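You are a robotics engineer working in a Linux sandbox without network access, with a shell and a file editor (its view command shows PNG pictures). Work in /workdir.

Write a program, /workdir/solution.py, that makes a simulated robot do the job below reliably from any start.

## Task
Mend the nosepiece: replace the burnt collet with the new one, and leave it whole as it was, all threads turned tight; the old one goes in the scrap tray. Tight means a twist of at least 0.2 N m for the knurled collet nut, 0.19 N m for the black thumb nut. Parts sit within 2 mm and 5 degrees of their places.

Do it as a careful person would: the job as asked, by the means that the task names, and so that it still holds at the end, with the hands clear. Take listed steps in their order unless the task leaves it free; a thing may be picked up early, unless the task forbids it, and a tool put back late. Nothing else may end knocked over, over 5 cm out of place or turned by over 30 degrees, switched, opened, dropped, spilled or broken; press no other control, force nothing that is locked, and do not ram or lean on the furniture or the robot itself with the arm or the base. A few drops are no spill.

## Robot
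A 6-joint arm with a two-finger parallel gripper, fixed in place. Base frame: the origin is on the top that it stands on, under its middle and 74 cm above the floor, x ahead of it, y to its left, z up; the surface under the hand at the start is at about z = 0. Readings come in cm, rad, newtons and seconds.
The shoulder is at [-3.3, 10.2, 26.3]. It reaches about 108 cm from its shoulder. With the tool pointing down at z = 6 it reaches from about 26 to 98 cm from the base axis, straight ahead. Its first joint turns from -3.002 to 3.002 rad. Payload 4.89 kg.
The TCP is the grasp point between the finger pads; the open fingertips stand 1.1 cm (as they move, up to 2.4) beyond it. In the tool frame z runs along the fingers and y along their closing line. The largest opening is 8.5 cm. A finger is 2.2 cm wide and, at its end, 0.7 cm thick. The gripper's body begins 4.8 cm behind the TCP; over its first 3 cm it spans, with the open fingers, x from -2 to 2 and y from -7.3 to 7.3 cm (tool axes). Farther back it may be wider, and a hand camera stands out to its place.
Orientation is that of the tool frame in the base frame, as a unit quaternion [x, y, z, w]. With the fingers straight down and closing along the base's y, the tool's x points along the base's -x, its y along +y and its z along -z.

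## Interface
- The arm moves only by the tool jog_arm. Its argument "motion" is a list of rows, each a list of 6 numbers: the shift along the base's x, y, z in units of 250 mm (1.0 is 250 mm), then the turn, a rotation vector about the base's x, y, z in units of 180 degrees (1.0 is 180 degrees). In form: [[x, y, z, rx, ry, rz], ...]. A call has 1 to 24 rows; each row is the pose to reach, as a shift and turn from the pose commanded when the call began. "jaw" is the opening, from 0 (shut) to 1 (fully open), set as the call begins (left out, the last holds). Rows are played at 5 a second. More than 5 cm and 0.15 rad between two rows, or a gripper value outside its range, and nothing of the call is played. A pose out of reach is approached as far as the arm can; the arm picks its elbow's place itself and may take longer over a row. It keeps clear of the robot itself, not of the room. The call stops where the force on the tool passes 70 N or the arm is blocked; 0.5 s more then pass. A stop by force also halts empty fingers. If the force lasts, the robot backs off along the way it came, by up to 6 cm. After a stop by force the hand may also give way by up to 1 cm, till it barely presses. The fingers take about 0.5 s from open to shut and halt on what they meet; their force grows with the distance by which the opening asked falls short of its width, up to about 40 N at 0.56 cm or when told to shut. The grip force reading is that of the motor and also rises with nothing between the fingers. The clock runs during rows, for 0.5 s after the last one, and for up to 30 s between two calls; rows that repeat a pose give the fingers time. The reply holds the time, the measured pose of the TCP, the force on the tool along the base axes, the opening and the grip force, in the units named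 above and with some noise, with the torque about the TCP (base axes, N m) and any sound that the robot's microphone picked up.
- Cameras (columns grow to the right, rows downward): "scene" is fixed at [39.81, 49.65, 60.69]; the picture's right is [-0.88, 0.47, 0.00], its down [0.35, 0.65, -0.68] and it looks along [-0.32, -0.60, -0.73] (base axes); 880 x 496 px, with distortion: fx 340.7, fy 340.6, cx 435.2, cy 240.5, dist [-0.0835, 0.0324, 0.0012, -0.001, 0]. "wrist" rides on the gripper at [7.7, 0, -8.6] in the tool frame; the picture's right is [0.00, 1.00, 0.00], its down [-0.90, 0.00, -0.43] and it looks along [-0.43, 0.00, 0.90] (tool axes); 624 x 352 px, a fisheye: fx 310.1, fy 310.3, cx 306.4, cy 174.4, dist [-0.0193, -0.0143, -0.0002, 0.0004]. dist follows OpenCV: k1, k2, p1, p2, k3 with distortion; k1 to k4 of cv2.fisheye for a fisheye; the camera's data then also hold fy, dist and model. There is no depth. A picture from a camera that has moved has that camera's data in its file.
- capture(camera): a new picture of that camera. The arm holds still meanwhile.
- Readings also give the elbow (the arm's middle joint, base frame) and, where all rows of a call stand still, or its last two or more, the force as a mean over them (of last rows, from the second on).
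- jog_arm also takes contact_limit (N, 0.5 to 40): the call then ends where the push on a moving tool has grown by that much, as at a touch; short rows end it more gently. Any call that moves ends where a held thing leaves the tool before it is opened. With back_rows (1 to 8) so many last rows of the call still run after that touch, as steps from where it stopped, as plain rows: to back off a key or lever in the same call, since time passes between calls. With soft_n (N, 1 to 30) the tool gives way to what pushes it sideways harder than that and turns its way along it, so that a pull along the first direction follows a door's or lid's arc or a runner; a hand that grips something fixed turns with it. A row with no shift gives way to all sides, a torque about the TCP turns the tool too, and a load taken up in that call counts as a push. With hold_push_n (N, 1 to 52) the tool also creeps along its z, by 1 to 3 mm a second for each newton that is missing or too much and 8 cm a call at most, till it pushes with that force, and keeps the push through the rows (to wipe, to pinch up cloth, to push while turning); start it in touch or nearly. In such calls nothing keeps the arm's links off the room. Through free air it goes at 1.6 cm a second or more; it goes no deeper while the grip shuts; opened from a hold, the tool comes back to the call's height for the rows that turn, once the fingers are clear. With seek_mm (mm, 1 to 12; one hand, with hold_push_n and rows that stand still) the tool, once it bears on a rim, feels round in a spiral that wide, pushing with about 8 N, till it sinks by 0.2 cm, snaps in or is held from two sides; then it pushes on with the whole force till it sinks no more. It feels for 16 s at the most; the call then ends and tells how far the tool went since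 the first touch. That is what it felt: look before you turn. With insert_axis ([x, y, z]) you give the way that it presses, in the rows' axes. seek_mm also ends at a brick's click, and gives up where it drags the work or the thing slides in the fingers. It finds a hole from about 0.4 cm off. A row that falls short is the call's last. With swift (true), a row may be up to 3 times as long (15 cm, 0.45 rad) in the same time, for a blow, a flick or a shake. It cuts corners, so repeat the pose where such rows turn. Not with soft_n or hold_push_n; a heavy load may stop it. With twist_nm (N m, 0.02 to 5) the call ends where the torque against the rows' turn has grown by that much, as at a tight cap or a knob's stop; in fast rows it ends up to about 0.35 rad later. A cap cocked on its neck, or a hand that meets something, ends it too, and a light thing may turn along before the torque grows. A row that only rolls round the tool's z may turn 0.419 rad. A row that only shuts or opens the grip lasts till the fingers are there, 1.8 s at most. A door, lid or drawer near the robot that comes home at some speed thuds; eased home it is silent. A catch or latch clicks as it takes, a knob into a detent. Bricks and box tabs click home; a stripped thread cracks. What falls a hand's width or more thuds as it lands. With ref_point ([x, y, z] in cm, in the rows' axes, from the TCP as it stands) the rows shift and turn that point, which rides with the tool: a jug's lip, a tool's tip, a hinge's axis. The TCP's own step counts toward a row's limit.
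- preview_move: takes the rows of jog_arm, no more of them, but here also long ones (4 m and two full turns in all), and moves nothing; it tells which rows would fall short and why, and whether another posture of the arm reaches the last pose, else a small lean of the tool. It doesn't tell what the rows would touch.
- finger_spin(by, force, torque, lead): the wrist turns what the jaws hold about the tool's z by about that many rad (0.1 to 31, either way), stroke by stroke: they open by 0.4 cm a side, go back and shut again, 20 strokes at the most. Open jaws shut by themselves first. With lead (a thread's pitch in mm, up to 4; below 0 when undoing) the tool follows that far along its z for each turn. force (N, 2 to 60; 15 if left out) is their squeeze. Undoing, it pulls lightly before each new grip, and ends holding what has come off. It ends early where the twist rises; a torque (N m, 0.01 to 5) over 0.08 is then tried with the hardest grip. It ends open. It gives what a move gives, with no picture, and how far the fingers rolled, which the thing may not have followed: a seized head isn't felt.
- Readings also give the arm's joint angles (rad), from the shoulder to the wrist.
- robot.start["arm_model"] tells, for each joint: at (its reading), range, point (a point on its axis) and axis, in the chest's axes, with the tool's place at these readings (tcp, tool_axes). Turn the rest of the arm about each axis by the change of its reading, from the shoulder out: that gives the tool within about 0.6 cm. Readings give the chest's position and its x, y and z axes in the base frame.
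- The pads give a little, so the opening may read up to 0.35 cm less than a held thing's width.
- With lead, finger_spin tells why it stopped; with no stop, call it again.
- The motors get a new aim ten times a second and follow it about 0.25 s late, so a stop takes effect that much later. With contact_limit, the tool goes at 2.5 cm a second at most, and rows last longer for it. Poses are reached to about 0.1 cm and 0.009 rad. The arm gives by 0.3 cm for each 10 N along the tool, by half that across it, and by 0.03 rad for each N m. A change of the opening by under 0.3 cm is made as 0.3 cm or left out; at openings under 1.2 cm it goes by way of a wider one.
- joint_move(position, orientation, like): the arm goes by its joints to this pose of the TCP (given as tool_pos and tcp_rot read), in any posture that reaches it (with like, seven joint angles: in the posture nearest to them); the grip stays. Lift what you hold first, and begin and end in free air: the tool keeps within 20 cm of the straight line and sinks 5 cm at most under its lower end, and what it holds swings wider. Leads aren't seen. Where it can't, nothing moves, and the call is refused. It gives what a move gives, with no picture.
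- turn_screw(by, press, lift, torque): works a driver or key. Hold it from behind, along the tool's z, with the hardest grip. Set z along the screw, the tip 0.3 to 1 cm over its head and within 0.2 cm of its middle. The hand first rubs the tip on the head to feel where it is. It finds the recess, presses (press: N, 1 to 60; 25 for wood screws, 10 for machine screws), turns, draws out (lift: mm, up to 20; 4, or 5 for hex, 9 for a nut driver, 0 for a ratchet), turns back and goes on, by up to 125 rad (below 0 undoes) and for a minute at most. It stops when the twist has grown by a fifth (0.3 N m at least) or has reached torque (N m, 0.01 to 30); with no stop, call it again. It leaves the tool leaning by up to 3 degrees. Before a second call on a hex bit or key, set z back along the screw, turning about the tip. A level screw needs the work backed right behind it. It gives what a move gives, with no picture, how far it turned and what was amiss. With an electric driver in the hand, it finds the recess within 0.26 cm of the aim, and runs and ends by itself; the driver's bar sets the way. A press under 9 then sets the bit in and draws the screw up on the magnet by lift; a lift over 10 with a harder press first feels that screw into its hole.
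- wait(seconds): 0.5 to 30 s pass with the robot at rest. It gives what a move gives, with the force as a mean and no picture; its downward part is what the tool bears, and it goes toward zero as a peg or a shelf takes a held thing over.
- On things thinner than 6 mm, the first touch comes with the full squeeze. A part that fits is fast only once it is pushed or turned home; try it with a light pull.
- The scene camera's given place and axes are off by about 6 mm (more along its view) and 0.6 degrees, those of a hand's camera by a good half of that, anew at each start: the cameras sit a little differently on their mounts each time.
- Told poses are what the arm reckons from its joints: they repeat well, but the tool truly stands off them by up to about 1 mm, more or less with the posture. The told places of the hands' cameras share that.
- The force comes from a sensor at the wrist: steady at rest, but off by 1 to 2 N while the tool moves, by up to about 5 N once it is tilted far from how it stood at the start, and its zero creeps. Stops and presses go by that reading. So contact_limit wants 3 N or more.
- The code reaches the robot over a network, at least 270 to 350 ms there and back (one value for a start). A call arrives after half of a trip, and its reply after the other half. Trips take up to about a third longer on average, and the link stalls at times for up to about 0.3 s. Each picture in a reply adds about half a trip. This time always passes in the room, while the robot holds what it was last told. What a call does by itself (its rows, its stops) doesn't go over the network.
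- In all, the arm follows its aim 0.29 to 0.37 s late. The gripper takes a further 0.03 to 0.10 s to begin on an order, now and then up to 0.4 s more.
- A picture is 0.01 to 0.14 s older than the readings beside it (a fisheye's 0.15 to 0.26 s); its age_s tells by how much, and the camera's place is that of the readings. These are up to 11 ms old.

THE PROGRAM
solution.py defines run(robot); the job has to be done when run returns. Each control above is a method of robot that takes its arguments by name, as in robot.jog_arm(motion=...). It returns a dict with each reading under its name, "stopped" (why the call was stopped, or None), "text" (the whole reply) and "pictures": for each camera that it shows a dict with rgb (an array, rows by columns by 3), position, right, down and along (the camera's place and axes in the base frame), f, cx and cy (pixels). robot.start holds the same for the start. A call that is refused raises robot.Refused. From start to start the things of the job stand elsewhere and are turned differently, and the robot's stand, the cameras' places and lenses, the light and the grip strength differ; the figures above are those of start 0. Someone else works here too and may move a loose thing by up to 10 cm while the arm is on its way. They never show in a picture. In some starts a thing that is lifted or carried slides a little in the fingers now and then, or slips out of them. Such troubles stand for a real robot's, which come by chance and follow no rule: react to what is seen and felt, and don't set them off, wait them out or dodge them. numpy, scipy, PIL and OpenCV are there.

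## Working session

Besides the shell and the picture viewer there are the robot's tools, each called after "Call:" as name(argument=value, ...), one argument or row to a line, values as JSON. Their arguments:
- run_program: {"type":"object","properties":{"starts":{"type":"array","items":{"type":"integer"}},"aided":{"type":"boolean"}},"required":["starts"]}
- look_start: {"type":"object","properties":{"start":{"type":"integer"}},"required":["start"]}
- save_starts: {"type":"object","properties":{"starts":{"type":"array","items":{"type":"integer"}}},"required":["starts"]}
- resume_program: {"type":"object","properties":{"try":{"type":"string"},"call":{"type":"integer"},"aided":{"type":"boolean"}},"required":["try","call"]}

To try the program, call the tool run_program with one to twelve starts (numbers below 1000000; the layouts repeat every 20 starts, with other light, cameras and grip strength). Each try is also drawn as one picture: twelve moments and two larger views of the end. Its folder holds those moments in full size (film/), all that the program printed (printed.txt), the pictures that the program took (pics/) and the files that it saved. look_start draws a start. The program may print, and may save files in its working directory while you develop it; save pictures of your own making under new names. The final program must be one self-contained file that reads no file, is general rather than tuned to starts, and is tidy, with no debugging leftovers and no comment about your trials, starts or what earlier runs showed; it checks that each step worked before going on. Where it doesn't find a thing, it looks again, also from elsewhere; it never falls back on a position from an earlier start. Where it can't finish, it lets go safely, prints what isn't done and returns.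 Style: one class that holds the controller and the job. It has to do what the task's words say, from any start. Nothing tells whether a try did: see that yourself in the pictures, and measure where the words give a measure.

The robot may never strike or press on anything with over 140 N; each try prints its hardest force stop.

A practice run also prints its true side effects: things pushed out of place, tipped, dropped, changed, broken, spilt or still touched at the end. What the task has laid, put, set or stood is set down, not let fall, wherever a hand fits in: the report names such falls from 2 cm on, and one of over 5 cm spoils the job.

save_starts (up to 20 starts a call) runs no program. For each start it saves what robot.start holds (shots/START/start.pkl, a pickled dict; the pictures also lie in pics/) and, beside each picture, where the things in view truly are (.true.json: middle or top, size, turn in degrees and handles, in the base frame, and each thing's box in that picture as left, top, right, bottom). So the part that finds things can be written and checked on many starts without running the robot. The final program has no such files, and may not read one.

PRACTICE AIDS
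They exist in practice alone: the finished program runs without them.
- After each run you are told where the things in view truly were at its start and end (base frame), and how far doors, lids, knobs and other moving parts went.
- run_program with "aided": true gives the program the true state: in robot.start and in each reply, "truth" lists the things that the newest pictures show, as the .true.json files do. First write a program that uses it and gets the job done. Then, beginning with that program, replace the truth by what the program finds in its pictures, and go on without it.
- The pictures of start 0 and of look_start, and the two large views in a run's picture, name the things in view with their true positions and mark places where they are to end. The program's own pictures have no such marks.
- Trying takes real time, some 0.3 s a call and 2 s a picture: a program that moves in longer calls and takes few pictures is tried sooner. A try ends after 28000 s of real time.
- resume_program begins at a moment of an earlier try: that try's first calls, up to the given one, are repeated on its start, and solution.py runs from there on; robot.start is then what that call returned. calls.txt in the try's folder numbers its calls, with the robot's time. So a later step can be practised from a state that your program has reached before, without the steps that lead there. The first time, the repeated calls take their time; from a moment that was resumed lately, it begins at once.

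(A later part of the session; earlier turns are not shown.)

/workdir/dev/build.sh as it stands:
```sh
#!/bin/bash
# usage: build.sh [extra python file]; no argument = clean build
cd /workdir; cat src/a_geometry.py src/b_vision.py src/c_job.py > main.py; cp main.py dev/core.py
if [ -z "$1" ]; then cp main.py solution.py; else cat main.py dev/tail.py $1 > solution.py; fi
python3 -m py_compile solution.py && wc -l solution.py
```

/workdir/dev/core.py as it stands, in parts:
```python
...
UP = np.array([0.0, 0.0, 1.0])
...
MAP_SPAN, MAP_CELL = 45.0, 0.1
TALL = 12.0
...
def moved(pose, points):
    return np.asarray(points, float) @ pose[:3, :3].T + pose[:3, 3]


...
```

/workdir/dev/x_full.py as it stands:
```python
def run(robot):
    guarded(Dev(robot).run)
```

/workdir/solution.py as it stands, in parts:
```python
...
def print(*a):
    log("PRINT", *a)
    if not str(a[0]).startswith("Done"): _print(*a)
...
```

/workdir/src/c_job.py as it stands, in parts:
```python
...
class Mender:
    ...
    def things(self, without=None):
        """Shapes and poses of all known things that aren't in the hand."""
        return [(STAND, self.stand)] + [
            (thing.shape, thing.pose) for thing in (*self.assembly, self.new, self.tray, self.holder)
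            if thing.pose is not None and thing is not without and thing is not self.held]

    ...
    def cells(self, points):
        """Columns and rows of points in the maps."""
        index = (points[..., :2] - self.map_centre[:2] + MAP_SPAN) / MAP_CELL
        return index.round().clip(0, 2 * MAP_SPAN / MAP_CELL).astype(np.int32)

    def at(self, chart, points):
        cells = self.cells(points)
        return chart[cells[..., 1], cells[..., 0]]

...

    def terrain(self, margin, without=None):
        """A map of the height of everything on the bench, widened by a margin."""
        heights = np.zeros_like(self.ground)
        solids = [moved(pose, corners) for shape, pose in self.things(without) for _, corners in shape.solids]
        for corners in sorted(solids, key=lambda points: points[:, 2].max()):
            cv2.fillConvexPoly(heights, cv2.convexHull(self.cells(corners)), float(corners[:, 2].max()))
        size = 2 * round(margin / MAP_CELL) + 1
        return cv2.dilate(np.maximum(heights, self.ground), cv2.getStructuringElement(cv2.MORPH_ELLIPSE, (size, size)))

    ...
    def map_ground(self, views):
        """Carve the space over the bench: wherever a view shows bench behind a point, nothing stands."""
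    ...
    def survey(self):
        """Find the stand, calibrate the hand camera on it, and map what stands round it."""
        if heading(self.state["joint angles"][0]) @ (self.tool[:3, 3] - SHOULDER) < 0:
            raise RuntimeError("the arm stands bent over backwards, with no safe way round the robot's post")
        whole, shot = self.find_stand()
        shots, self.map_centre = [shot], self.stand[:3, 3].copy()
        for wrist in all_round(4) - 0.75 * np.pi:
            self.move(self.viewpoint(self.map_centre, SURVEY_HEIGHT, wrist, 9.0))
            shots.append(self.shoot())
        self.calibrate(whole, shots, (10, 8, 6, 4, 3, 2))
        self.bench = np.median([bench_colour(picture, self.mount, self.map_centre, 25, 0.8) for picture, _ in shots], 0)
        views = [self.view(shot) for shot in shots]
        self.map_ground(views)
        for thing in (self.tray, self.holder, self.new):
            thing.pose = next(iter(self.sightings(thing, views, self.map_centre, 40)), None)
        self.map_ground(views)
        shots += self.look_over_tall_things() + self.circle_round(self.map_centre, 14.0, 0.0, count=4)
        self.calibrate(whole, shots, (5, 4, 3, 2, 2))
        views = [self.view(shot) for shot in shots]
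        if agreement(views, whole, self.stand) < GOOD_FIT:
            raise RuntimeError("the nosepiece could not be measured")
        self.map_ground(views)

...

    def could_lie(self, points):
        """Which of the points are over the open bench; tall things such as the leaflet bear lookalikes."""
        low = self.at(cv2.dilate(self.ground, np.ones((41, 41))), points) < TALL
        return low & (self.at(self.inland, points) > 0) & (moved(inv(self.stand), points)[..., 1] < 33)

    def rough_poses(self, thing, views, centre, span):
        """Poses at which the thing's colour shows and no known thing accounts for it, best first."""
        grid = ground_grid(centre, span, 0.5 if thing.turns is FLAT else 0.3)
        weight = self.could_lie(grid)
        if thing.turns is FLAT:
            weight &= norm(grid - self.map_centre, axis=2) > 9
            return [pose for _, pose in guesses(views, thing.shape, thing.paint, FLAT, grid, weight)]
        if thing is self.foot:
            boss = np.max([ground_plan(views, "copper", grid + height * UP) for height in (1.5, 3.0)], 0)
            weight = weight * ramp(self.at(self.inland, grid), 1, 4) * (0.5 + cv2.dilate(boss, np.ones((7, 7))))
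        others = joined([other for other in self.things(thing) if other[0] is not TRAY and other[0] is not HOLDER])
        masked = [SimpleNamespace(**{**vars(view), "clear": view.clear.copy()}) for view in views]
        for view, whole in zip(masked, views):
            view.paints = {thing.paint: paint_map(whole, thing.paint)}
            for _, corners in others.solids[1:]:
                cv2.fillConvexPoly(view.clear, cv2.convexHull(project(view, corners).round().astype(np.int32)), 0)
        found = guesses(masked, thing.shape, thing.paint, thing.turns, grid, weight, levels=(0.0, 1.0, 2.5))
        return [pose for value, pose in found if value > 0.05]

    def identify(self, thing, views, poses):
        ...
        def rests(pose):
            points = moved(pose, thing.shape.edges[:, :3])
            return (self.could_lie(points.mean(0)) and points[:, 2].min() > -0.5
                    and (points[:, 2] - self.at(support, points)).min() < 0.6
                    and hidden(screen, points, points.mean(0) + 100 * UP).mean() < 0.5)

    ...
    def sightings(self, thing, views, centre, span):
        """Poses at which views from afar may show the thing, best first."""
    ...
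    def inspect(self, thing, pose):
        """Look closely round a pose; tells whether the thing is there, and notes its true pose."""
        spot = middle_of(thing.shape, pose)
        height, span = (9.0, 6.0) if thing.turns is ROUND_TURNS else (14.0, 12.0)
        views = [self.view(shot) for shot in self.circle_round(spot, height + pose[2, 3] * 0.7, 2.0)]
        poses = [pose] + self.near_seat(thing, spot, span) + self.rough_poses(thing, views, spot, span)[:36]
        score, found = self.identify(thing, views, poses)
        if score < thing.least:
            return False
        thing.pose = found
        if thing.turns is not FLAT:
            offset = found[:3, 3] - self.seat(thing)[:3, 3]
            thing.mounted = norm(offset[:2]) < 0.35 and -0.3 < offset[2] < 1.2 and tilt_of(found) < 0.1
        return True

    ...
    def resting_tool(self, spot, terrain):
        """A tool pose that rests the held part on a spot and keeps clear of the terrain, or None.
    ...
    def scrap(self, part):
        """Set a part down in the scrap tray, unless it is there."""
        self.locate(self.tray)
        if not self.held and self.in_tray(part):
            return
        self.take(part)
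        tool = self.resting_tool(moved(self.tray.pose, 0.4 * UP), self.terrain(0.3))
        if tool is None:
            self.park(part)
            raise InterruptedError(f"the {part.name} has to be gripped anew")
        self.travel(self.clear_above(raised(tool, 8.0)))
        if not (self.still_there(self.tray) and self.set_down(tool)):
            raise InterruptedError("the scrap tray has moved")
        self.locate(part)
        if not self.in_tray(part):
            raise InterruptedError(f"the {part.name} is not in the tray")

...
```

```bash
cd /workdir; python3 - <<'E'
p='src/c_job.py'; s=open(p).read()
def rep(a,b):
    global s
    assert s.count(a)==1,(s.count(a),a); s=s.replace(a,b)
rep('''    def terrain(self, margin, without=None):
''','''    def note(self, thing, pose):
        """Take a thing's pose as known, and strike it from the map of unknown things."""
        thing.pose, outline = pose, cv2.convexHull(self.cells(moved(pose, thing.shape.corners)))
        cv2.fillConvexPoly(self.ground, outline, 0)
        cv2.polylines(self.ground, [outline], True, 0, round(1.8 / MAP_CELL))

    def terrain(self, margin, without=None):
''')
rep('''            thing.pose = next(iter(self.sightings(thing, views, self.map_centre, 40)), None)
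        self.map_ground(views)
''','''            for pose in self.sightings(thing, views, self.map_centre, 40)[:1]:
                self.note(thing, pose)
''')
rep('''    def could_lie(self, points):
        """Which of the points are over the open bench; tall things such as the leaflet bear lookalikes."""
        low = self.at(cv2.dilate(self.ground, np.ones((41, 41))), points) < TALL
''','''    def could_lie(self, thing, points):
        """Which of the points are over the open bench; tall things such as the leaflet bear lookalikes of parts."""
        low = thing is self.tray or self.at(cv2.dilate(self.ground, np.ones((41, 41))), points) < TALL
''')
rep("weight = self.could_lie(grid)","weight = self.could_lie(thing, grid)")
rep("self.could_lie(points.mean(0))","self.could_lie(thing, points.mean(0))")
rep('''        thing.pose = found
''','''        self.note(thing, found)
''')
open(p,'w').write(s)
E
cat dev/ov.py; cat /tmp/m.py
```

```text
"""overlay helper for s###.pkl shots"""
import sys, pickle, glob, numpy as np, cv2
sys.path.insert(0, '/workdir/dev')
from core import *
import core
def load(path):
    return pickle.load(open(path, 'rb'))
def view_of(s, mount=None, bench=None):
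    fingers = [moved(s['tool'], p) for p in finger_blocks(s['width'])]
    b = s['bench'] if bench is None else bench
    return make_view(s['pic'], s['mount'] if mount is None else mount, BENCH_COLOUR*150 if b is None else b, fingers)
def crop(s, v, things, centre, half=60, scale=5, dots=True):
    c = project(v, np.array([centre], float))[0].round().astype(int)
    img = cv2.copyMakeBorder(s['pic']['rgb'][..., ::-1], 400, 400, 400, 400, cv2.BORDER_CONSTANT)
    c = np.clip(c, -300, 900)
    x0, y0 = c[0] - half, min(c[1], 650) - half
    im = cv2.resize(img[y0+400:y0+400+2*half, x0+400:x0+400+2*half], None, fx=scale, fy=scale, interpolation=cv2.INTER_CUBIC)
    if dots:
        for k, (shape, pose) in enumerate(things):
            _, px, n = visible_edges(v, shape, pose)
            if len(px) == 0: continue
            off, tr = edge_search(v, px, n, 1.5)
            for p, o, t in zip(px, off, tr):
                q = ((p - [x0, y0] + 0.5) * scale).astype(int)
                good = t * np.exp(-(o/1.1)**2) > 0.4
                cv2.circle(im, tuple(q.tolist()), 1, (0, 255, 0) if good else (255, 0, 255), -1)
    return im
def tile(ims, cols):
    h, w = ims[0].shape[:2]
    ims = [cv2.resize(i, (w, h)) for i in ims]
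    while len(ims) % cols: ims.append(np.zeros_like(ims[0]))
    return np.vstack([np.hstack(ims[i:i+cols]) for i in range(0, len(ims), cols)])
class FakeRobot:
    Refused = type('Refused', (Exception,), {})
    def __init__(self, s):
        self.start = dict(tool_pos=s['tool'][:3, 3], tcp_rot=Rotation.from_matrix(s['tool'][:3, :3]).as_quat(), gripper_width=s['width'])
        self.start['joint angles'] = [0]*7
def mender_of(s, run=None):
    m = Mender(FakeRobot(s)); m.mount, m.bench, m.stand = s['mount'], s['bench'], s['stand']; m.map_centre = m.stand[:3, 3].copy()
    t = s['tool']; o = (t[:3, 3] - 24*t[:3, 2])*[1, 1, 0]
    m.state['joint angles'][-1] = s.get('wrist', np.arctan2(o@t[:3, 1], -o@t[:3, 0]))
    n = round(2*MAP_SPAN/MAP_CELL) + 1
    m.ground = np.zeros((n, n), np.float32); m.inland = np.full((n, n), 20, np.float32)
    if run: m.ground, m.inland = (cv2.resize(c.astype(np.float32), (n, n), interpolation=cv2.INTER_NEAREST) for c in load(run + '/ground.pkl'))
    m.by_name = {t.name: t for t in (*m.assembly, m.new, m.tray, m.holder)}
    for k, p in s['poses'].items(): m.by_name[k].pose = p
    if s['held']: m.held, m.grip, m.held_width = m.by_name[s['held']], s['grip'], s['width']
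    return m
import sys; sys.path.insert(0,'/workdir/dev')
from ov import *
ims=[]
for run in sorted(glob.glob(sys.argv[1])):
    if not glob.glob(run+'/ground.pkl'): continue
    S=[load(f) for f in sorted(glob.glob(run+'/s0*.pkl'))[:14]]; m=mender_of(S[-1],run)
    t=[t for s in S for t in s['truth'] if t['name']=='leaflet'][0]
    P=frame([*t['centre'][:2],0],UP*np.radians(t['yaw']))
    u,v=np.meshgrid(np.linspace(-21,21,211),np.linspace(0,1,100))
    pts=moved(P,np.stack([u,-9.65+13.4*v,26.5*v],-1)); under=pts[...,2]-m.at(m.terrain(1.2),pts)
    near=(abs(pts[...,:2]-m.map_centre[:2])<44).all(-1)
    print(run[-12:],'sheet above map: share %.3f max %.1f'%(((under>0.8)&near).mean(),under[near].max()))
    im=cv2.applyColorMap((m.ground/31*255).clip(0,255).astype(np.uint8),cv2.COLORMAP_JET)
    c=m.cells(pts); 
    for e in (c[0],c[-1],c[:,0],c[:,-1]): cv2.polylines(im,[np.ascontiguousarray(e)],False,(255,255,255),2)
    for q in c[(under>0.8)&near]: cv2.circle(im,tuple(q.tolist()),1,(255,0,255),-1)
    ims.append(cv2.resize(im[::-1],(400,400),interpolation=cv2.INTER_AREA))
cv2.imwrite('/workdir/viz/g.png',tile(ims,4))
```

```bash
cd /workdir; python3 - <<'E'
p='src/c_job.py'; s=open(p).read()
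def rep(a,b):
    global s
    assert s.count(a)==1,(s.count(a),a); s=s.replace(a,b)
rep('''        tool = self.resting_tool(moved(self.tray.pose, 0.4 * UP), self.terrain(0.3))
        if tool is None:
''','''        terrain, spots = self.terrain(0.3), [(x, y, 0.4) for y in (0, -2, 2) for x in (0, -3.5, 3.5)]
        tools = (self.resting_tool(spot, terrain) for spot in moved(self.tray.pose, spots))
        tool = next((tool for tool in tools if tool is not None), None)
        if tool is None:
''')
open(p,'w').write(s)
E
dev/build.sh dev/x_full.py
```

```text
1459 solution.py
```

Call:
run_program(
  starts=[401,508,513,505,507,509,510,511,512,514,516,518],
  aided=true,
)

```text
start 401: the program ran to its end; ended at 1304 s after 622 calls; force stops 0; side effects: none; picture: runs/037_start401/film.png
truly, at the start (base frame, cm): new collet middle [10.8, -67.2, 2.0], turned -130.0 degrees; aluminium foot middle [20.0, -75.0, 7.5], turned 90.0 degrees; knurled collet nut middle [20.0, -75.0, 5.1], turned 90.0 degrees; black thumb nut middle [20.0, -79.8, 8.6], turned 90.0 degrees; black thumb nut middle [20.0, -70.2, 8.6], turned 90.0 degrees; burnt collet middle [20.0, -75.0, 5.6], turned 90.0 degrees; gun scrap top [11.5, -55.2, 0.4], turned 91.0 degrees; leaflet middle [-8.6, -98.0, 13.3], turned 107.0 degrees; pencil middle [-22.0, -51.0, 0.4], turned 102.0 degrees; scrap tray middle [11.5, -55.2, 1.5], turned 91.0 degrees
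truly, at the end (base frame, cm): new collet middle [20.0, -75.0, 5.6], turned -130.0 degrees; aluminium foot middle [20.0, -75.0, 7.5], turned 89.0 degrees; knurled collet nut middle [20.0, -75.0, 5.1], turned -87.0 degrees; black thumb nut middle [20.0, -79.8, 8.6], turned 80.0 degrees; black thumb nut middle [20.0, -70.2, 8.6], turned 81.0 degrees; burnt collet middle [11.6, -55.1, 2.4], turned 75.0 degrees; gun scrap top [11.5, -55.2, 0.4], turned 91.0 degrees; scrap tray middle [11.5, -55.2, 1.5], turned 91.0 degrees; white collet holder middle [22.0, -55.0, 1.1], turned 90.0 degrees; pencil middle [-22.0, -51.0, 0.4], turned 102.0 degrees; two-way radio middle [-19.0, -28.0, 9.2], turned 102.0 degrees

start 508: the program ran to its end; ended at 1619 s after 770 calls; force stops 0; side effects: none; picture: runs/037_start508/film.png
truly, at the start (base frame, cm): new collet middle [89.3, -15.4, 2.0], turned -151.0 degrees; aluminium foot middle [75.0, -10.0, 7.6], turned -180.0 degrees; knurled collet nut middle [75.0, -10.0, 5.1], turned -180.0 degrees; black thumb nut middle [79.8, -10.0, 8.6], turned -180.0 degrees; black thumb nut middle [70.2, -10.0, 8.6], turned -180.0 degrees; gun scrap top [54.9, -23.6, 0.4], turned 175.0 degrees; white collet holder middle [55.0, -8.0, 1.1], turned -180.0 degrees; scrap tray middle [54.9, -23.6, 1.5], turned 175.0 degrees
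truly, at the end (base frame, cm): aluminium foot middle [75.1, -10.0, 7.5], turned 180.0 degrees; knurled collet nut middle [75.0, -10.0, 5.1], turned 21.0 degrees; black thumb nut middle [79.8, -10.0, 8.6], turned 101.0 degrees; black thumb nut middle [70.2, -10.0, 8.6], turned 175.0 degrees; burnt collet middle [55.0, -23.8, 2.4], turned 135.0 degrees; gun scrap top [54.9, -23.6, 0.4], turned 175.0 degrees; scrap tray middle [54.9, -23.6, 1.5], turned 175.0 degrees; white collet holder middle [55.0, -8.0, 1.1], turned -180.0 degrees; pencil middle [51.0, -52.0, 0.4], turned -168.0 degrees; leaflet middle [85.1, -35.9, 13.3], turned -178.0 degrees; two-way radio middle [28.0, -49.0, 9.3], turned -168.0 degrees
Trying again: the left thumb nut slipped out of the fingers.
Trying again: the collet nut slipped out of the fingers.
Trying again: the foot slipped out of the fingers.
Trying again: the foot slipped out of the fingers.

start 513: the program ran to its end; ended at 1338 s after 617 calls; force stops 0; side effects: none; picture: runs/037_start513/film.png
truly, at the start (base frame, cm): new collet middle [65.8, -0.2, 2.0], turned 90.0 degrees; aluminium foot middle [80.0, -5.0, 7.6], turned 0.0 degrees; knurled collet nut middle [80.0, -5.0, 5.1], turned 0.0 degrees; black thumb nut middle [75.2, -5.0, 8.6], turned 0.0 degrees; black thumb nut middle [84.8, -5.0, 8.6], turned 0.0 degrees; gun scrap top [95.7, 8.8, 0.4], turned -7.0 degrees
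truly, at the end (base frame, cm): new collet middle [80.0, -5.0, 5.6], turned 104.0 degrees; aluminium foot middle [80.0, -5.1, 7.5], turned 0.0 degrees; knurled collet nut middle [80.0, -5.0, 5.1], turned 173.0 degrees; black thumb nut middle [75.2, -5.0, 8.6], turned -4.0 degrees; black thumb nut middle [84.8, -5.0, 8.6], turned 3.0 degrees; burnt collet middle [95.8, 8.6, 2.4], turned 14.0 degrees; gun scrap top [95.7, 8.8, 0.4], turned -7.0 degrees; scrap tray middle [95.7, 8.8, 1.5], turned -7.0 degrees; white collet holder middle [100.0, -7.0, 1.1], turned 0.0 degrees; pencil middle [104.0, 37.0, 0.4], turned 12.0 degrees; leaflet middle [60.8, 19.1, 13.3], turned -8.0 degrees

start 505: the program ran to its end; ended at 1331 s after 639 calls; force stops 0; side effects: none; picture: runs/037_start505/film.png
truly, at the start (base frame, cm): new collet middle [57.5, 8.7, 2.0], turned 68.0 degrees; aluminium foot middle [75.0, -5.0, 7.6], turned -180.0 degrees; knurled collet nut middle [75.0, -5.0, 5.1], turned -180.0 degrees; black thumb nut middle [79.8, -5.0, 8.6], turned -180.0 degrees; black thumb nut middle [70.2, -5.0, 8.6], turned -180.0 degrees; gun scrap top [50.7, -19.9, 0.4], turned -170.0 degrees
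truly, at the end (base frame, cm): aluminium foot middle [75.0, -5.0, 7.5], turned 179.0 degrees; knurled collet nut middle [75.0, -5.0, 5.1], turned 0.0 degrees; black thumb nut middle [79.8, -5.0, 8.6], turned 177.0 degrees; black thumb nut middle [70.2, -5.0, 8.6], turned 176.0 degrees; burnt collet middle [50.6, -19.9, 2.4], turned 135.0 degrees; gun scrap top [50.7, -19.9, 0.4], turned -170.0 degrees; scrap tray middle [50.7, -19.9, 1.5], turned -170.0 degrees; white collet holder middle [55.0, -3.0, 1.1], turned 180.0 degrees; pencil middle [51.0, -47.0, 0.4], turned -168.0 degrees; two-way radio middle [28.0, -44.0, 9.3], turned -168.0 degrees

start 507: the program ran to its end; ended at 1216 s after 584 calls; force stops 0; side effects: none; picture: runs/037_start507/film.png
truly, at the start (base frame, cm): new collet middle [80.5, 23.0, 2.0], turned 122.0 degrees; aluminium foot middle [75.0, 10.0, 7.6], turned -180.0 degrees; knurled collet nut middle [75.0, 10.0, 5.1], turned -180.0 degrees; black thumb nut middle [79.8, 10.0, 8.6], turned -180.0 degrees; black thumb nut middle [70.2, 10.0, 8.6], turned -180.0 degrees; gun scrap top [55.0, 0.3, 0.4], turned -1.0 degrees; white collet holder middle [55.0, 12.0, 1.1], turned 180.0 degrees; scrap tray middle [55.0, 0.3, 1.5], turned -1.0 degrees
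truly, at the end (base frame, cm): aluminium foot middle [74.9, 10.1, 7.5], turned 180.0 degrees; knurled collet nut middle [75.0, 10.0, 5.1], turned 1.0 degrees; black thumb nut middle [79.8, 10.0, 8.6], turned 176.0 degrees; black thumb nut middle [70.2, 10.0, 8.6], turned 177.0 degrees; burnt collet middle [55.2, 0.1, 2.4], turned 165.0 degrees; gun scrap top [55.0, 0.3, 0.4], turned -1.0 degrees; scrap tray middle [55.0, 0.3, 1.5], turned -1.0 degrees; white collet holder middle [55.0, 12.0, 1.1], turned 180.0 degrees; pencil middle [51.0, -32.0, 0.4], turned -168.0 degrees; two-way radio middle [28.0, -29.0, 9.3], turned -168.0 degrees

start 509: the program ran to its end; ended at 1254 s after 615 calls; force stops 0; side effects: none; picture: runs/037_start509/film.png
truly, at the start (base frame, cm): new collet middle [68.1, 16.1, 2.0], turned -130.0 degrees; aluminium foot middle [75.0, 0.0, 7.6], turned -180.0 degrees; knurled collet nut middle [75.0, 0.0, 5.1], turned -180.0 degrees; black thumb nut middle [79.8, 0.0, 8.6], turned -180.0 degrees; black thumb nut middle [70.2, 0.0, 8.6], turned -180.0 degrees; gun scrap top [50.0, -9.3, 0.4], turned -178.0 degrees; pencil middle [51.0, -42.0, 0.4], turned -168.0 degrees; two-way radio middle [28.0, -39.0, 9.3], turned -168.0 degrees; scrap tray middle [50.0, -9.3, 1.5], turned -178.0 degrees
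truly, at the end (base frame, cm): aluminium foot middle [75.0, 0.0, 7.5], turned 180.0 degrees; knurled collet nut middle [75.0, 0.0, 5.1], turned -56.0 degrees; black thumb nut middle [79.8, 0.0, 8.6], turned 178.0 degrees; black thumb nut middle [70.2, 0.0, 8.6], turned 177.0 degrees; burnt collet middle [50.2, -9.5, 2.4], turned 150.0 degrees; gun scrap top [50.0, -9.3, 0.4], turned -178.0 degrees; scrap tray middle [50.0, -9.3, 1.5], turned -178.0 degrees; white collet holder middle [55.0, 2.0, 1.1], turned 180.0 degrees; pencil middle [51.0, -42.0, 0.4], turned -168.0 degrees; two-way radio middle [28.0, -39.0, 9.3], turned -168.0 degrees

start 510: the program ran to its end; ended at 1309 s after 629 calls; force stops 0; side effects: none; picture: runs/037_start510/film.png
truly, at the start (base frame, cm): new collet middle [70.8, -15.1, 2.0], turned 178.0 degrees; aluminium foot middle [75.0, 0.0, 7.6], turned -180.0 degrees; knurled collet nut middle [75.0, 0.0, 5.1], turned -180.0 degrees; black thumb nut middle [79.8, 0.0, 8.6], turned -180.0 degrees; black thumb nut middle [70.2, 0.0, 8.6], turned -180.0 degrees; gun scrap top [52.4, -10.7, 0.4], turned -152.0 degrees; scrap tray middle [52.4, -10.7, 1.5], turned -152.0 degrees; pencil middle [51.0, -42.0, 0.4], turned -168.0 degrees; two-way radio middle [28.0, -39.0, 9.3], turned -168.0 degrees; white collet holder middle [55.0, 2.0, 1.1], turned -180.0 degrees; leaflet middle [90.4, -30.9, 13.3], turned -178.0 degrees
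truly, at the end (base frame, cm): aluminium foot middle [75.1, 0.0, 7.5], turned 179.0 degrees; knurled collet nut middle [75.0, 0.0, 5.1], turned 0.0 degrees; black thumb nut middle [79.8, 0.0, 8.6], turned 168.0 degrees; black thumb nut middle [70.2, 0.0, 8.6], turned 176.0 degrees; burnt collet middle [52.4, -10.9, 2.4], turned 150.0 degrees; gun scrap top [52.4, -10.7, 0.4], turned -152.0 degrees; scrap tray middle [52.4, -10.7, 1.5], turned -152.0 degrees; white collet holder middle [55.0, 2.0, 1.1], turned -180.0 degrees; pencil middle [51.0, -42.0, 0.4], turned -168.0 degrees; two-way radio middle [28.0, -39.0, 9.3], turned -168.0 degrees; leaflet middle [90.4, -30.9, 13.3], turned -178.0 degrees

start 511: the program ran to its end; ended at 1301 s after 606 calls; force stops 0; side effects: none; picture: runs/037_start511/film.png
truly, at the start (base frame, cm): new collet middle [71.4, -5.8, 2.0], turned 115.0 degrees; aluminium foot middle [75.0, 0.0, 7.6], turned -180.0 degrees; knurled collet nut middle [75.0, 0.0, 5.1], turned -180.0 degrees; black thumb nut middle [79.8, 0.0, 8.6], turned -180.0 degrees; black thumb nut middle [70.2, 0.0, 8.6], turned -180.0 degrees; gun scrap top [60.5, -18.2, 0.4], turned -178.0 degrees; white collet holder middle [55.0, 2.0, 1.1], turned 180.0 degrees
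truly, at the end (base frame, cm): aluminium foot middle [75.0, 0.1, 7.5], turned 180.0 degrees; knurled collet nut middle [75.0, 0.0, 5.1], turned 2.0 degrees; black thumb nut middle [79.8, 0.0, 8.6], turned 176.0 degrees; black thumb nut middle [70.2, 0.0, 8.6], turned 179.0 degrees; burnt collet middle [60.8, -18.2, 2.4], turned 150.0 degrees; gun scrap top [60.5, -18.2, 0.4], turned -178.0 degrees; scrap tray middle [60.5, -18.2, 1.5], turned -178.0 degrees; white collet holder middle [55.0, 2.0, 1.1], turned 180.0 degrees; pencil middle [51.0, -42.0, 0.4], turned -168.0 degrees; two-way radio middle [28.0, -39.0, 9.3], turned -168.0 degrees

start 512: the program ran to its end; ended at 1228 s after 601 calls; force stops 0; side effects: none; picture: runs/037_start512/film.png
truly, at the start (base frame, cm): new collet middle [31.6, -78.2, 2.0], turned -111.0 degrees; aluminium foot middle [19.9, -75.0, 7.5], turned 90.0 degrees; knurled collet nut middle [19.9, -75.0, 5.1], turned 90.0 degrees; black thumb nut middle [19.9, -79.8, 8.6], turned 90.0 degrees; black thumb nut middle [19.9, -70.2, 8.6], turned 90.0 degrees; burnt collet middle [19.9, -75.0, 5.6], turned 90.0 degrees; gun scrap top [6.3, -58.5, 0.4], turned 83.0 degrees; white collet holder middle [21.9, -55.0, 1.1], turned 90.0 degrees
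truly, at the end (base frame, cm): new collet middle [19.9, -75.0, 5.6], turned -126.0 degrees; aluminium foot middle [20.0, -75.0, 7.5], turned 89.0 degrees; knurled collet nut middle [19.9, -75.0, 5.1], turned -86.0 degrees; black thumb nut middle [19.9, -79.8, 8.6], turned 84.0 degrees; black thumb nut middle [19.9, -70.2, 8.6], turned 84.0 degrees; burnt collet middle [6.4, -58.6, 2.4], turned 75.0 degrees; gun scrap top [6.3, -58.5, 0.4], turned 83.0 degrees; scrap tray middle [6.3, -58.5, 1.5], turned 83.0 degrees; white collet holder middle [21.9, -55.0, 1.1], turned 90.0 degrees; pencil middle [-22.1, -51.0, 0.4], turned 102.0 degrees; leaflet middle [-1.5, -98.0, 13.3], turned 80.0 degrees; two-way radio middle [-19.1, -28.0, 9.2], turned 102.0 degrees

start 514: the program ran to its end; ended at 1421 s after 675 calls; force stops 0; side effects: none; picture: runs/037_start514/film.png
truly, at the start (base frame, cm): new collet middle [55.0, 16.6, 2.0], turned 110.0 degrees; aluminium foot middle [75.0, 0.0, 7.6], turned -180.0 degrees; knurled collet nut middle [75.0, 0.0, 5.1], turned -180.0 degrees; black thumb nut middle [79.8, 0.0, 8.6], turned -180.0 degrees; black thumb nut middle [70.2, 0.0, 8.6], turned -180.0 degrees; gun scrap top [53.7, -13.8, 0.4], turned -175.0 degrees; white collet holder middle [55.0, 2.0, 1.1], turned -180.0 degrees; scrap tray middle [53.7, -13.8, 1.5], turned -175.0 degrees
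truly, at the end (base frame, cm): aluminium foot middle [75.0, 0.0, 7.5], turned 179.0 degrees; knurled collet nut middle [75.0, 0.0, 5.1], turned 0.0 degrees; black thumb nut middle [79.8, 0.0, 8.6], turned 75.0 degrees; black thumb nut middle [70.2, 0.0, 8.6], turned -178.0 degrees; burnt collet middle [54.0, -13.9, 2.4], turned 151.0 degrees; gun scrap top [53.7, -13.8, 0.4], turned -175.0 degrees; scrap tray middle [53.7, -13.8, 1.5], turned -175.0 degrees; white collet holder middle [55.0, 2.0, 1.1], turned -180.0 degrees; pencil middle [51.0, -42.0, 0.4], turned -168.0 degrees; two-way radio middle [28.0, -39.0, 9.3], turned -168.0 degrees
Trying again: the left thumb nut has moved.

start 516: the program ran to its end; ended at 1232 s after 582 calls; force stops 0; side effects: none; picture: runs/037_start516/film.png
truly, at the start (base frame, cm): new collet middle [76.8, 11.6, 2.0], turned 18.0 degrees; aluminium foot middle [75.0, 5.0, 7.6], turned -180.0 degrees; knurled collet nut middle [75.0, 5.0, 5.1], turned -180.0 degrees; black thumb nut middle [79.8, 5.0, 8.6], turned -180.0 degrees; black thumb nut middle [70.2, 5.0, 8.6], turned -180.0 degrees; gun scrap top [51.6, -10.8, 0.4], turned -162.0 degrees; white collet holder middle [55.0, 7.0, 1.1], turned -180.0 degrees
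truly, at the end (base frame, cm): aluminium foot middle [74.9, 5.1, 7.5], turned 180.0 degrees; knurled collet nut middle [75.0, 5.0, 5.1], turned -31.0 degrees; black thumb nut middle [79.8, 5.0, 8.6], turned 175.0 degrees; black thumb nut middle [70.2, 5.0, 8.6], turned 174.0 degrees; burnt collet middle [51.5, -11.0, 2.4], turned 150.0 degrees; gun scrap top [51.6, -10.8, 0.4], turned -162.0 degrees; scrap tray middle [51.6, -10.8, 1.5], turned -162.0 degrees; white collet holder middle [55.0, 7.0, 1.1], turned -180.0 degrees; pencil middle [51.0, -37.0, 0.4], turned -168.0 degrees; two-way radio middle [28.0, -34.0, 9.3], turned -168.0 degrees

start 518: the program ran to its end; ended at 1330 s after 637 calls; force stops 0; side effects: none; picture: runs/037_start518/film.png
truly, at the start (base frame, cm): new collet middle [66.4, 19.3, 2.0], turned 167.0 degrees; aluminium foot middle [75.0, 0.0, 7.6], turned -180.0 degrees; knurled collet nut middle [75.0, 0.0, 5.1], turned -180.0 degrees; black thumb nut middle [79.8, 0.0, 8.6], turned -180.0 degrees; black thumb nut middle [70.2, 0.0, 8.6], turned -180.0 degrees; gun scrap top [52.0, -14.3, 0.4], turned -163.0 degrees; two-way radio middle [28.0, -39.0, 9.3], turned -168.0 degrees; pencil middle [51.0, -42.0, 0.4], turned -168.0 degrees; scrap tray middle [52.0, -14.3, 1.5], turned -163.0 degrees
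truly, at the end (base frame, cm): aluminium foot middle [75.0, 0.1, 7.5], turned 180.0 degrees; knurled collet nut middle [75.0, 0.0, 5.1], turned 76.0 degrees; black thumb nut middle [79.8, 0.0, 8.6], turned 173.0 degrees; black thumb nut middle [70.2, 0.0, 8.6], turned 176.0 degrees; burnt collet middle [52.2, -14.3, 2.4], turned 150.0 degrees; gun scrap top [52.0, -14.3, 0.4], turned -163.0 degrees; scrap tray middle [52.0, -14.3, 1.5], turned -163.0 degrees; white collet holder middle [55.0, 2.0, 1.1], turned 180.0 degrees; pencil middle [51.0, -42.0, 0.4], turned -168.0 degrees; leaflet middle [84.0, -23.3, 13.3], turned 165.0 degrees; two-way radio middle [28.0, -39.0, 9.3], turned -168.0 degrees
Trying again: the collet nut has moved.
```

```bash
cd /workdir; for d in runs/037_*; do echo -n "$d: "; grep tighten $d/log.txt | awk '{for(i=1;i<=NF;i++) if($i=="tighten") printf "%s ", $(i+1)}'; echo " short:$(grep -c SHORT $d/log.txt) stop:$(grep -c STOP $d/log.txt) felt:$(grep -c felt $d/log.txt)"; done; grep -h "tighten" runs/037_start508/log.txt runs/037_start516/log.txt | cut -c1-200; grep -h "s005" runs/037_*/log.txt | grep "tray\|new" | cut -c1-130
```

```text
runs/037_start401: 0.34 0.33 0.33  short:0 stop:0 felt:10
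runs/037_start505: 0.34 0.32 0.32  short:0 stop:0 felt:10
runs/037_start507: 0.33 0.31 0.33  short:0 stop:0 felt:11
runs/037_start508: 0.36 0.36 0.32  short:0 stop:0 felt:12
runs/037_start509: 0.37 0.33 0.32  short:0 stop:0 felt:10
runs/037_start510: 0.34 0.34 0.33  short:0 stop:0 felt:10
runs/037_start511: 0.37 0.34 0.34  short:0 stop:0 felt:10
runs/037_start512: 0.34 0.33 0.33  short:0 stop:0 felt:10
runs/037_start513: 0.34 0.35 0.33  short:1 stop:0 felt:13
runs/037_start514: 0.37 0.34 0.36  short:0 stop:0 felt:13
runs/037_start516: 0.35 0.34 0.32  short:0 stop:0 felt:10
runs/037_start518: 0.36 0.31 0.32  short:0 stop:0 felt:10
t  847 s055   tighten 0.36 wrist 0.10 z 6.97 [0.05 0.18 0.44 0.54]
t 1369 s103   tighten 0.36 wrist 0.35 z 10.66 [0.04 0.19 0.2  0.27 0.29 0.34 0.39 0.35 0.3  0.53]
t 1555 s112   tighten 0.32 wrist 0.54 z 10.59 [0.01 0.15 0.15 0.2  0.21 0.05 0.26 0.07 0.15 0.11 0.26 0.26 0.25 0.35 0.41]
t  732 s040   tighten 0.35 wrist 0.19 z 7.11 [-0.01  0.12  0.23  0.3   0.29  0.41]
t  991 s058   tighten 0.34 wrist 0.32 z 10.63 [0.   0.13 0.19 0.24 0.12 0.23 0.26 0.3  0.35]
t 1169 s067   tighten 0.32 wrist 0.30 z 10.80 [-0.01  0.1   0.13  0.2   0.23  0.14  0.27  0.38  0.32]
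t   24 s005   sight scrap tray 0.76 at [19.68  8.38  1.5 ] tilt 0 err [ 0.05 -0.09  1.1 ] true tilt None n12 4.7s
t   24 s005   sight new collet 0.65 at [7.84 9.22 1.98] tilt 0 err [-0.13  0.07 -0.03] true tilt 0 n16 6.3s
t   24 s005   sight scrap tray 0.64 at [24.16 14.81  1.53] tilt 0 err [0.09 0.11 1.1 ] true tilt None n12 4.8s
t   24 s005   sight new collet 0.58 at [ 17.56 -13.73   1.93] tilt 0 err [ 0.    0.02 -0.09] true tilt 0 n16 5.0s
t   22 s005   sight scrap tray 0.79 at [19.84  9.63  1.51] tilt 0 err [ 0.17 -0.    1.1 ] true tilt None n12 5.1s
t   22 s005   sight new collet 0.63 at [ -5.54 -13.07   2.05] tilt 0 err [-0.08  0.14  0.06] true tilt 0 n16 11.9s
t   23 s005   sight scrap tray 0.66 at [19.92 13.7   1.51] tilt 0 err [ 0.15 -0.08  1.1 ] true tilt None n12 4.8s
t   23 s005   sight new collet 0.64 at [-14.33   5.45   1.93] tilt 0 err [ 0.   -0.01 -0.1 ] true tilt 0 n16 13.2s
t   23 s005   sight scrap tray 0.58 at [24.85  9.19  1.52] tilt 0 err [ 0.22 -0.04  1.1 ] true tilt None n12 5.3s
t   23 s005   sight new collet 0.42 at [  6.9  -16.16   1.97] tilt 0 err [-0.17  0.09 -0.03] true tilt 0 n16 8.4s
t   23 s005   sight scrap tray 0.72 at [22.43 10.75  1.51] tilt 0 err [ 0.18 -0.13  1.1 ] true tilt None n12 5.9s
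t   23 s005   sight new collet 0.71 at [ 4.19 15.18  1.89] tilt 0 err [ 0.03 -0.13 -0.12] true tilt 0 n16 9.1s
t   24 s005   sight scrap tray 0.68 at [14.31 18.03  1.54] tilt 0 err [0.24 0.31 1.1 ] true tilt None n12 4.8s
t   24 s005   sight new collet 0.58 at [3.56 5.79 1.99] tilt 0 err [ 0.12  0.12 -0.04] true tilt 0 n16 4.5s
t   24 s005   sight scrap tray 0.66 at [16.33 13.59  1.49] tilt 0 err [ 0.04 -0.08  1.1 ] true tilt None n12 4.5s
t   24 s005   sight new collet 0.55 at [ -3.23 -11.66   2.  ] tilt 0 err [-0.01  0.04  0.  ] true tilt 0 n16 7.7s
t   24 s005   sight scrap tray 0.60 at [15.58 13.69  1.51] tilt 0 err [ 0.04 -0.29  1.1 ] true tilt None n12 4.3s
t   24 s005   sight new collet 0.54 at [-14.27   4.75   1.97] tilt 0 err [ 0.04 -0.06 -0.04] true tilt 0 n16 7.9s
t   22 s005   sight scrap tray 0.61 at [21.07 13.66  1.52] tilt 0 err [ 0.57 -0.04  1.1 ] true tilt None n12 4.9s
t   22 s005   sight new collet 0.51 at [ 20.18 -16.59   1.83] tilt 0 err [-0.11 -0.19 -0.19] true tilt 0 n16 6.3s
t   23 s005   sight scrap tray 0.66 at [23.32 15.71  1.5 ] tilt 0 err [0.07 0.04 1.1 ] true tilt None n12 5.3s
t   23 s005   sight new collet 0.66 at [-1.78 -6.62  1.99] tilt 0 err [-0.1   0.05 -0.  ] true tilt 0 n16 9.0s
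t   24 s005   sight scrap tray 0.65 at [22.78 14.28  1.54] tilt 0 err [0.22 0.08 1.1 ] true tilt None n12 4.9s
t   24 s005   sight new collet 0.69 at [  8.63 -19.33   2.02] tilt 0 err [-0.03  0.1  -0.  ] true tilt 0 n16 6.5s
```

View /workdir/runs/037_start508/film.png

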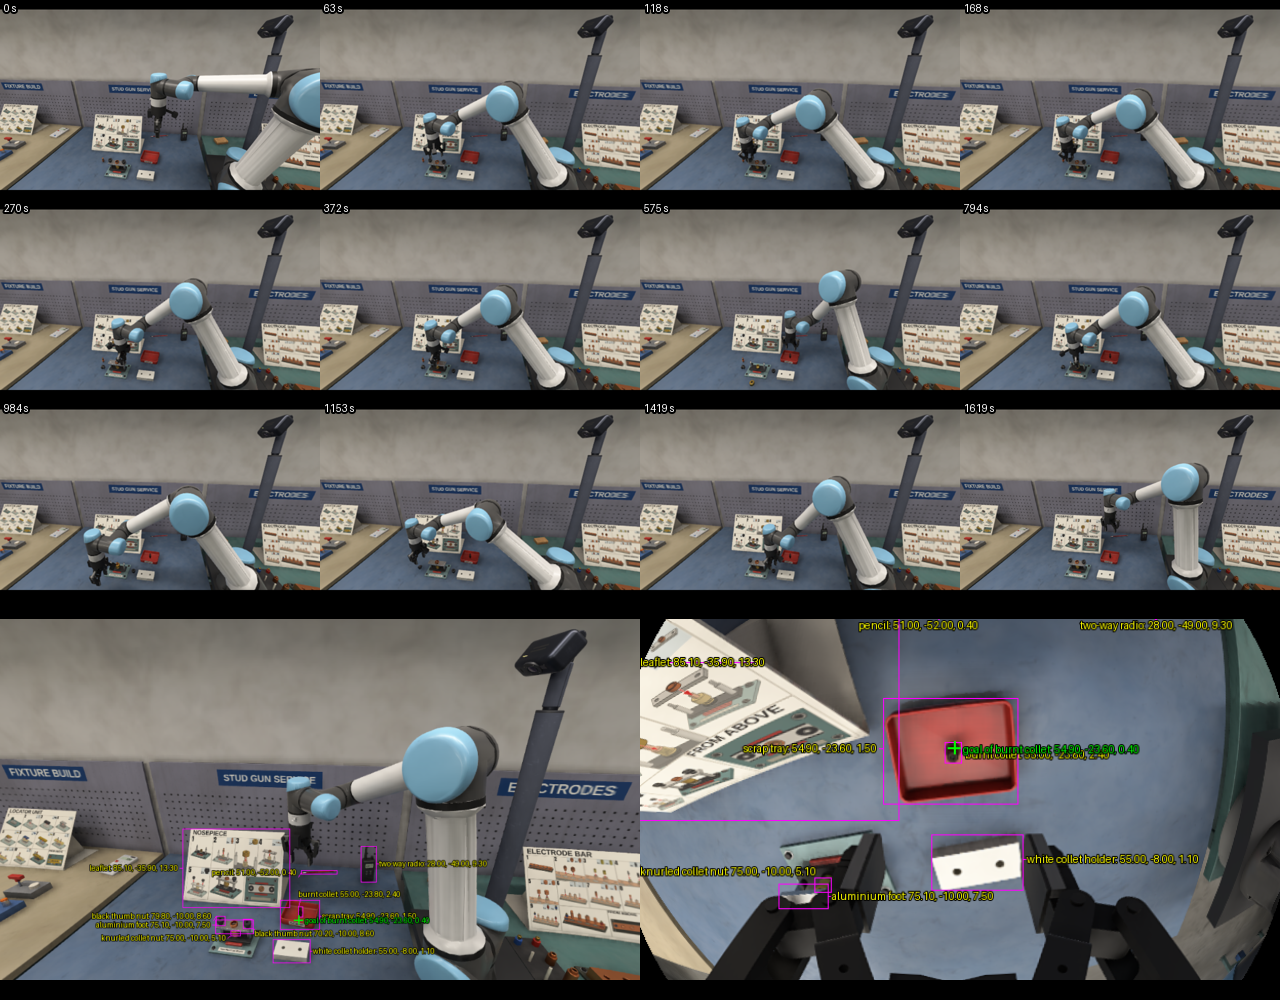

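```bash
cd /workdir; dev/build.sh; python3 - <<'E'
import ast,re
s=open('solution.py').read(); t=ast.parse(s)
names=[n.name for n in ast.walk(t) if isinstance(n,(ast.FunctionDef,ast.ClassDef))]
for n in t.body:
    if isinstance(n,ast.Assign):
        names+=[x.id for tg in n.targets for x in ast.walk(tg) if isinstance(x,ast.Name)]
print('unused',[n for n in set(names) if len(re.findall(r'\b'+n+r'\b',s))<2])
print('long',[i+1 for i,l in enumerate(s.split('\n')) if len(l)>120])
print([l for l in s.split('\n') if re.search(r'open\(|pickle|truth|aided|TODO|debug',l)])
E
grep -n "#" solution.py
```

```text
1375 solution.py
unused ['CAMERA', '__init__']
long []
[]
28:# Colours as hue (degrees), its tolerance and the least saturation, in log-chroma.
34:# ---------------------------------------------------------------- poses and shapes
179:# The stand's frame lies on the bench under the spindle, x through the legs, the label towards -y.
259:# ---------------------------------------------------------------- vision
489:# ---------------------------------------------------------------- the things of the job
566:    # ------------------------------------------------------------ moving
674:    # ------------------------------------------------------------ keeping clear
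751:    # ------------------------------------------------------------ looking
982:    # ------------------------------------------------------------ picking up and setting down
1139:    # ------------------------------------------------------------ work at the stand
1275:    # ------------------------------------------------------------ the job
```

```bash
cd /workdir; sed -i '/^CAMERA = /d' src/a_geometry.py; dev/build.sh; head -34 solution.py
```

```text
1374 solution.py
"""Replace the burnt collet of a stud gun's nosepiece.

Things are found by fitting their shapes to the edges in the hand camera's pictures.
Lengths are in cm and angles in rad. A pose is a 4x4 matrix in the base frame.
"""
from contextlib import suppress
from types import SimpleNamespace

import cv2
import numpy as np
from numpy.linalg import inv, norm
from scipy.spatial.transform import Rotation

UP = np.array([0.0, 0.0, 1.0])
POINTING_DOWN = np.diag([-1.0, 1.0, -1.0])
SHOULDER = np.array([6.0, 0.0, 26.3])
FULL_OPENING = 8.5
EASY_REACH = 93.0
WRIST_LIMIT = 2.8
LEAN_LIMIT = np.radians(54)
SURVEY_HEIGHT = 34.0
MAP_SPAN, MAP_CELL = 45.0, 0.1
TALL = 12.0
GOOD_FIT = 0.4
TORQUE_AIM, TORQUE_SURE, TORQUE_LEAST = 0.35, 0.28, 0.23

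# Colours as hue (degrees), its tolerance and the least saturation, in log-chroma.
HUES = {"bench": (-133, 26, 0.10), "teal": (180, 24, 0.07), "red": (5, 14, 0.45),
        "copper": (34, 22, 0.14), "brass": (76, 24, 0.16)}
BENCH_COLOUR = np.array([0.75, 0.86, 1.0])


# ---------------------------------------------------------------- poses and shapes
```

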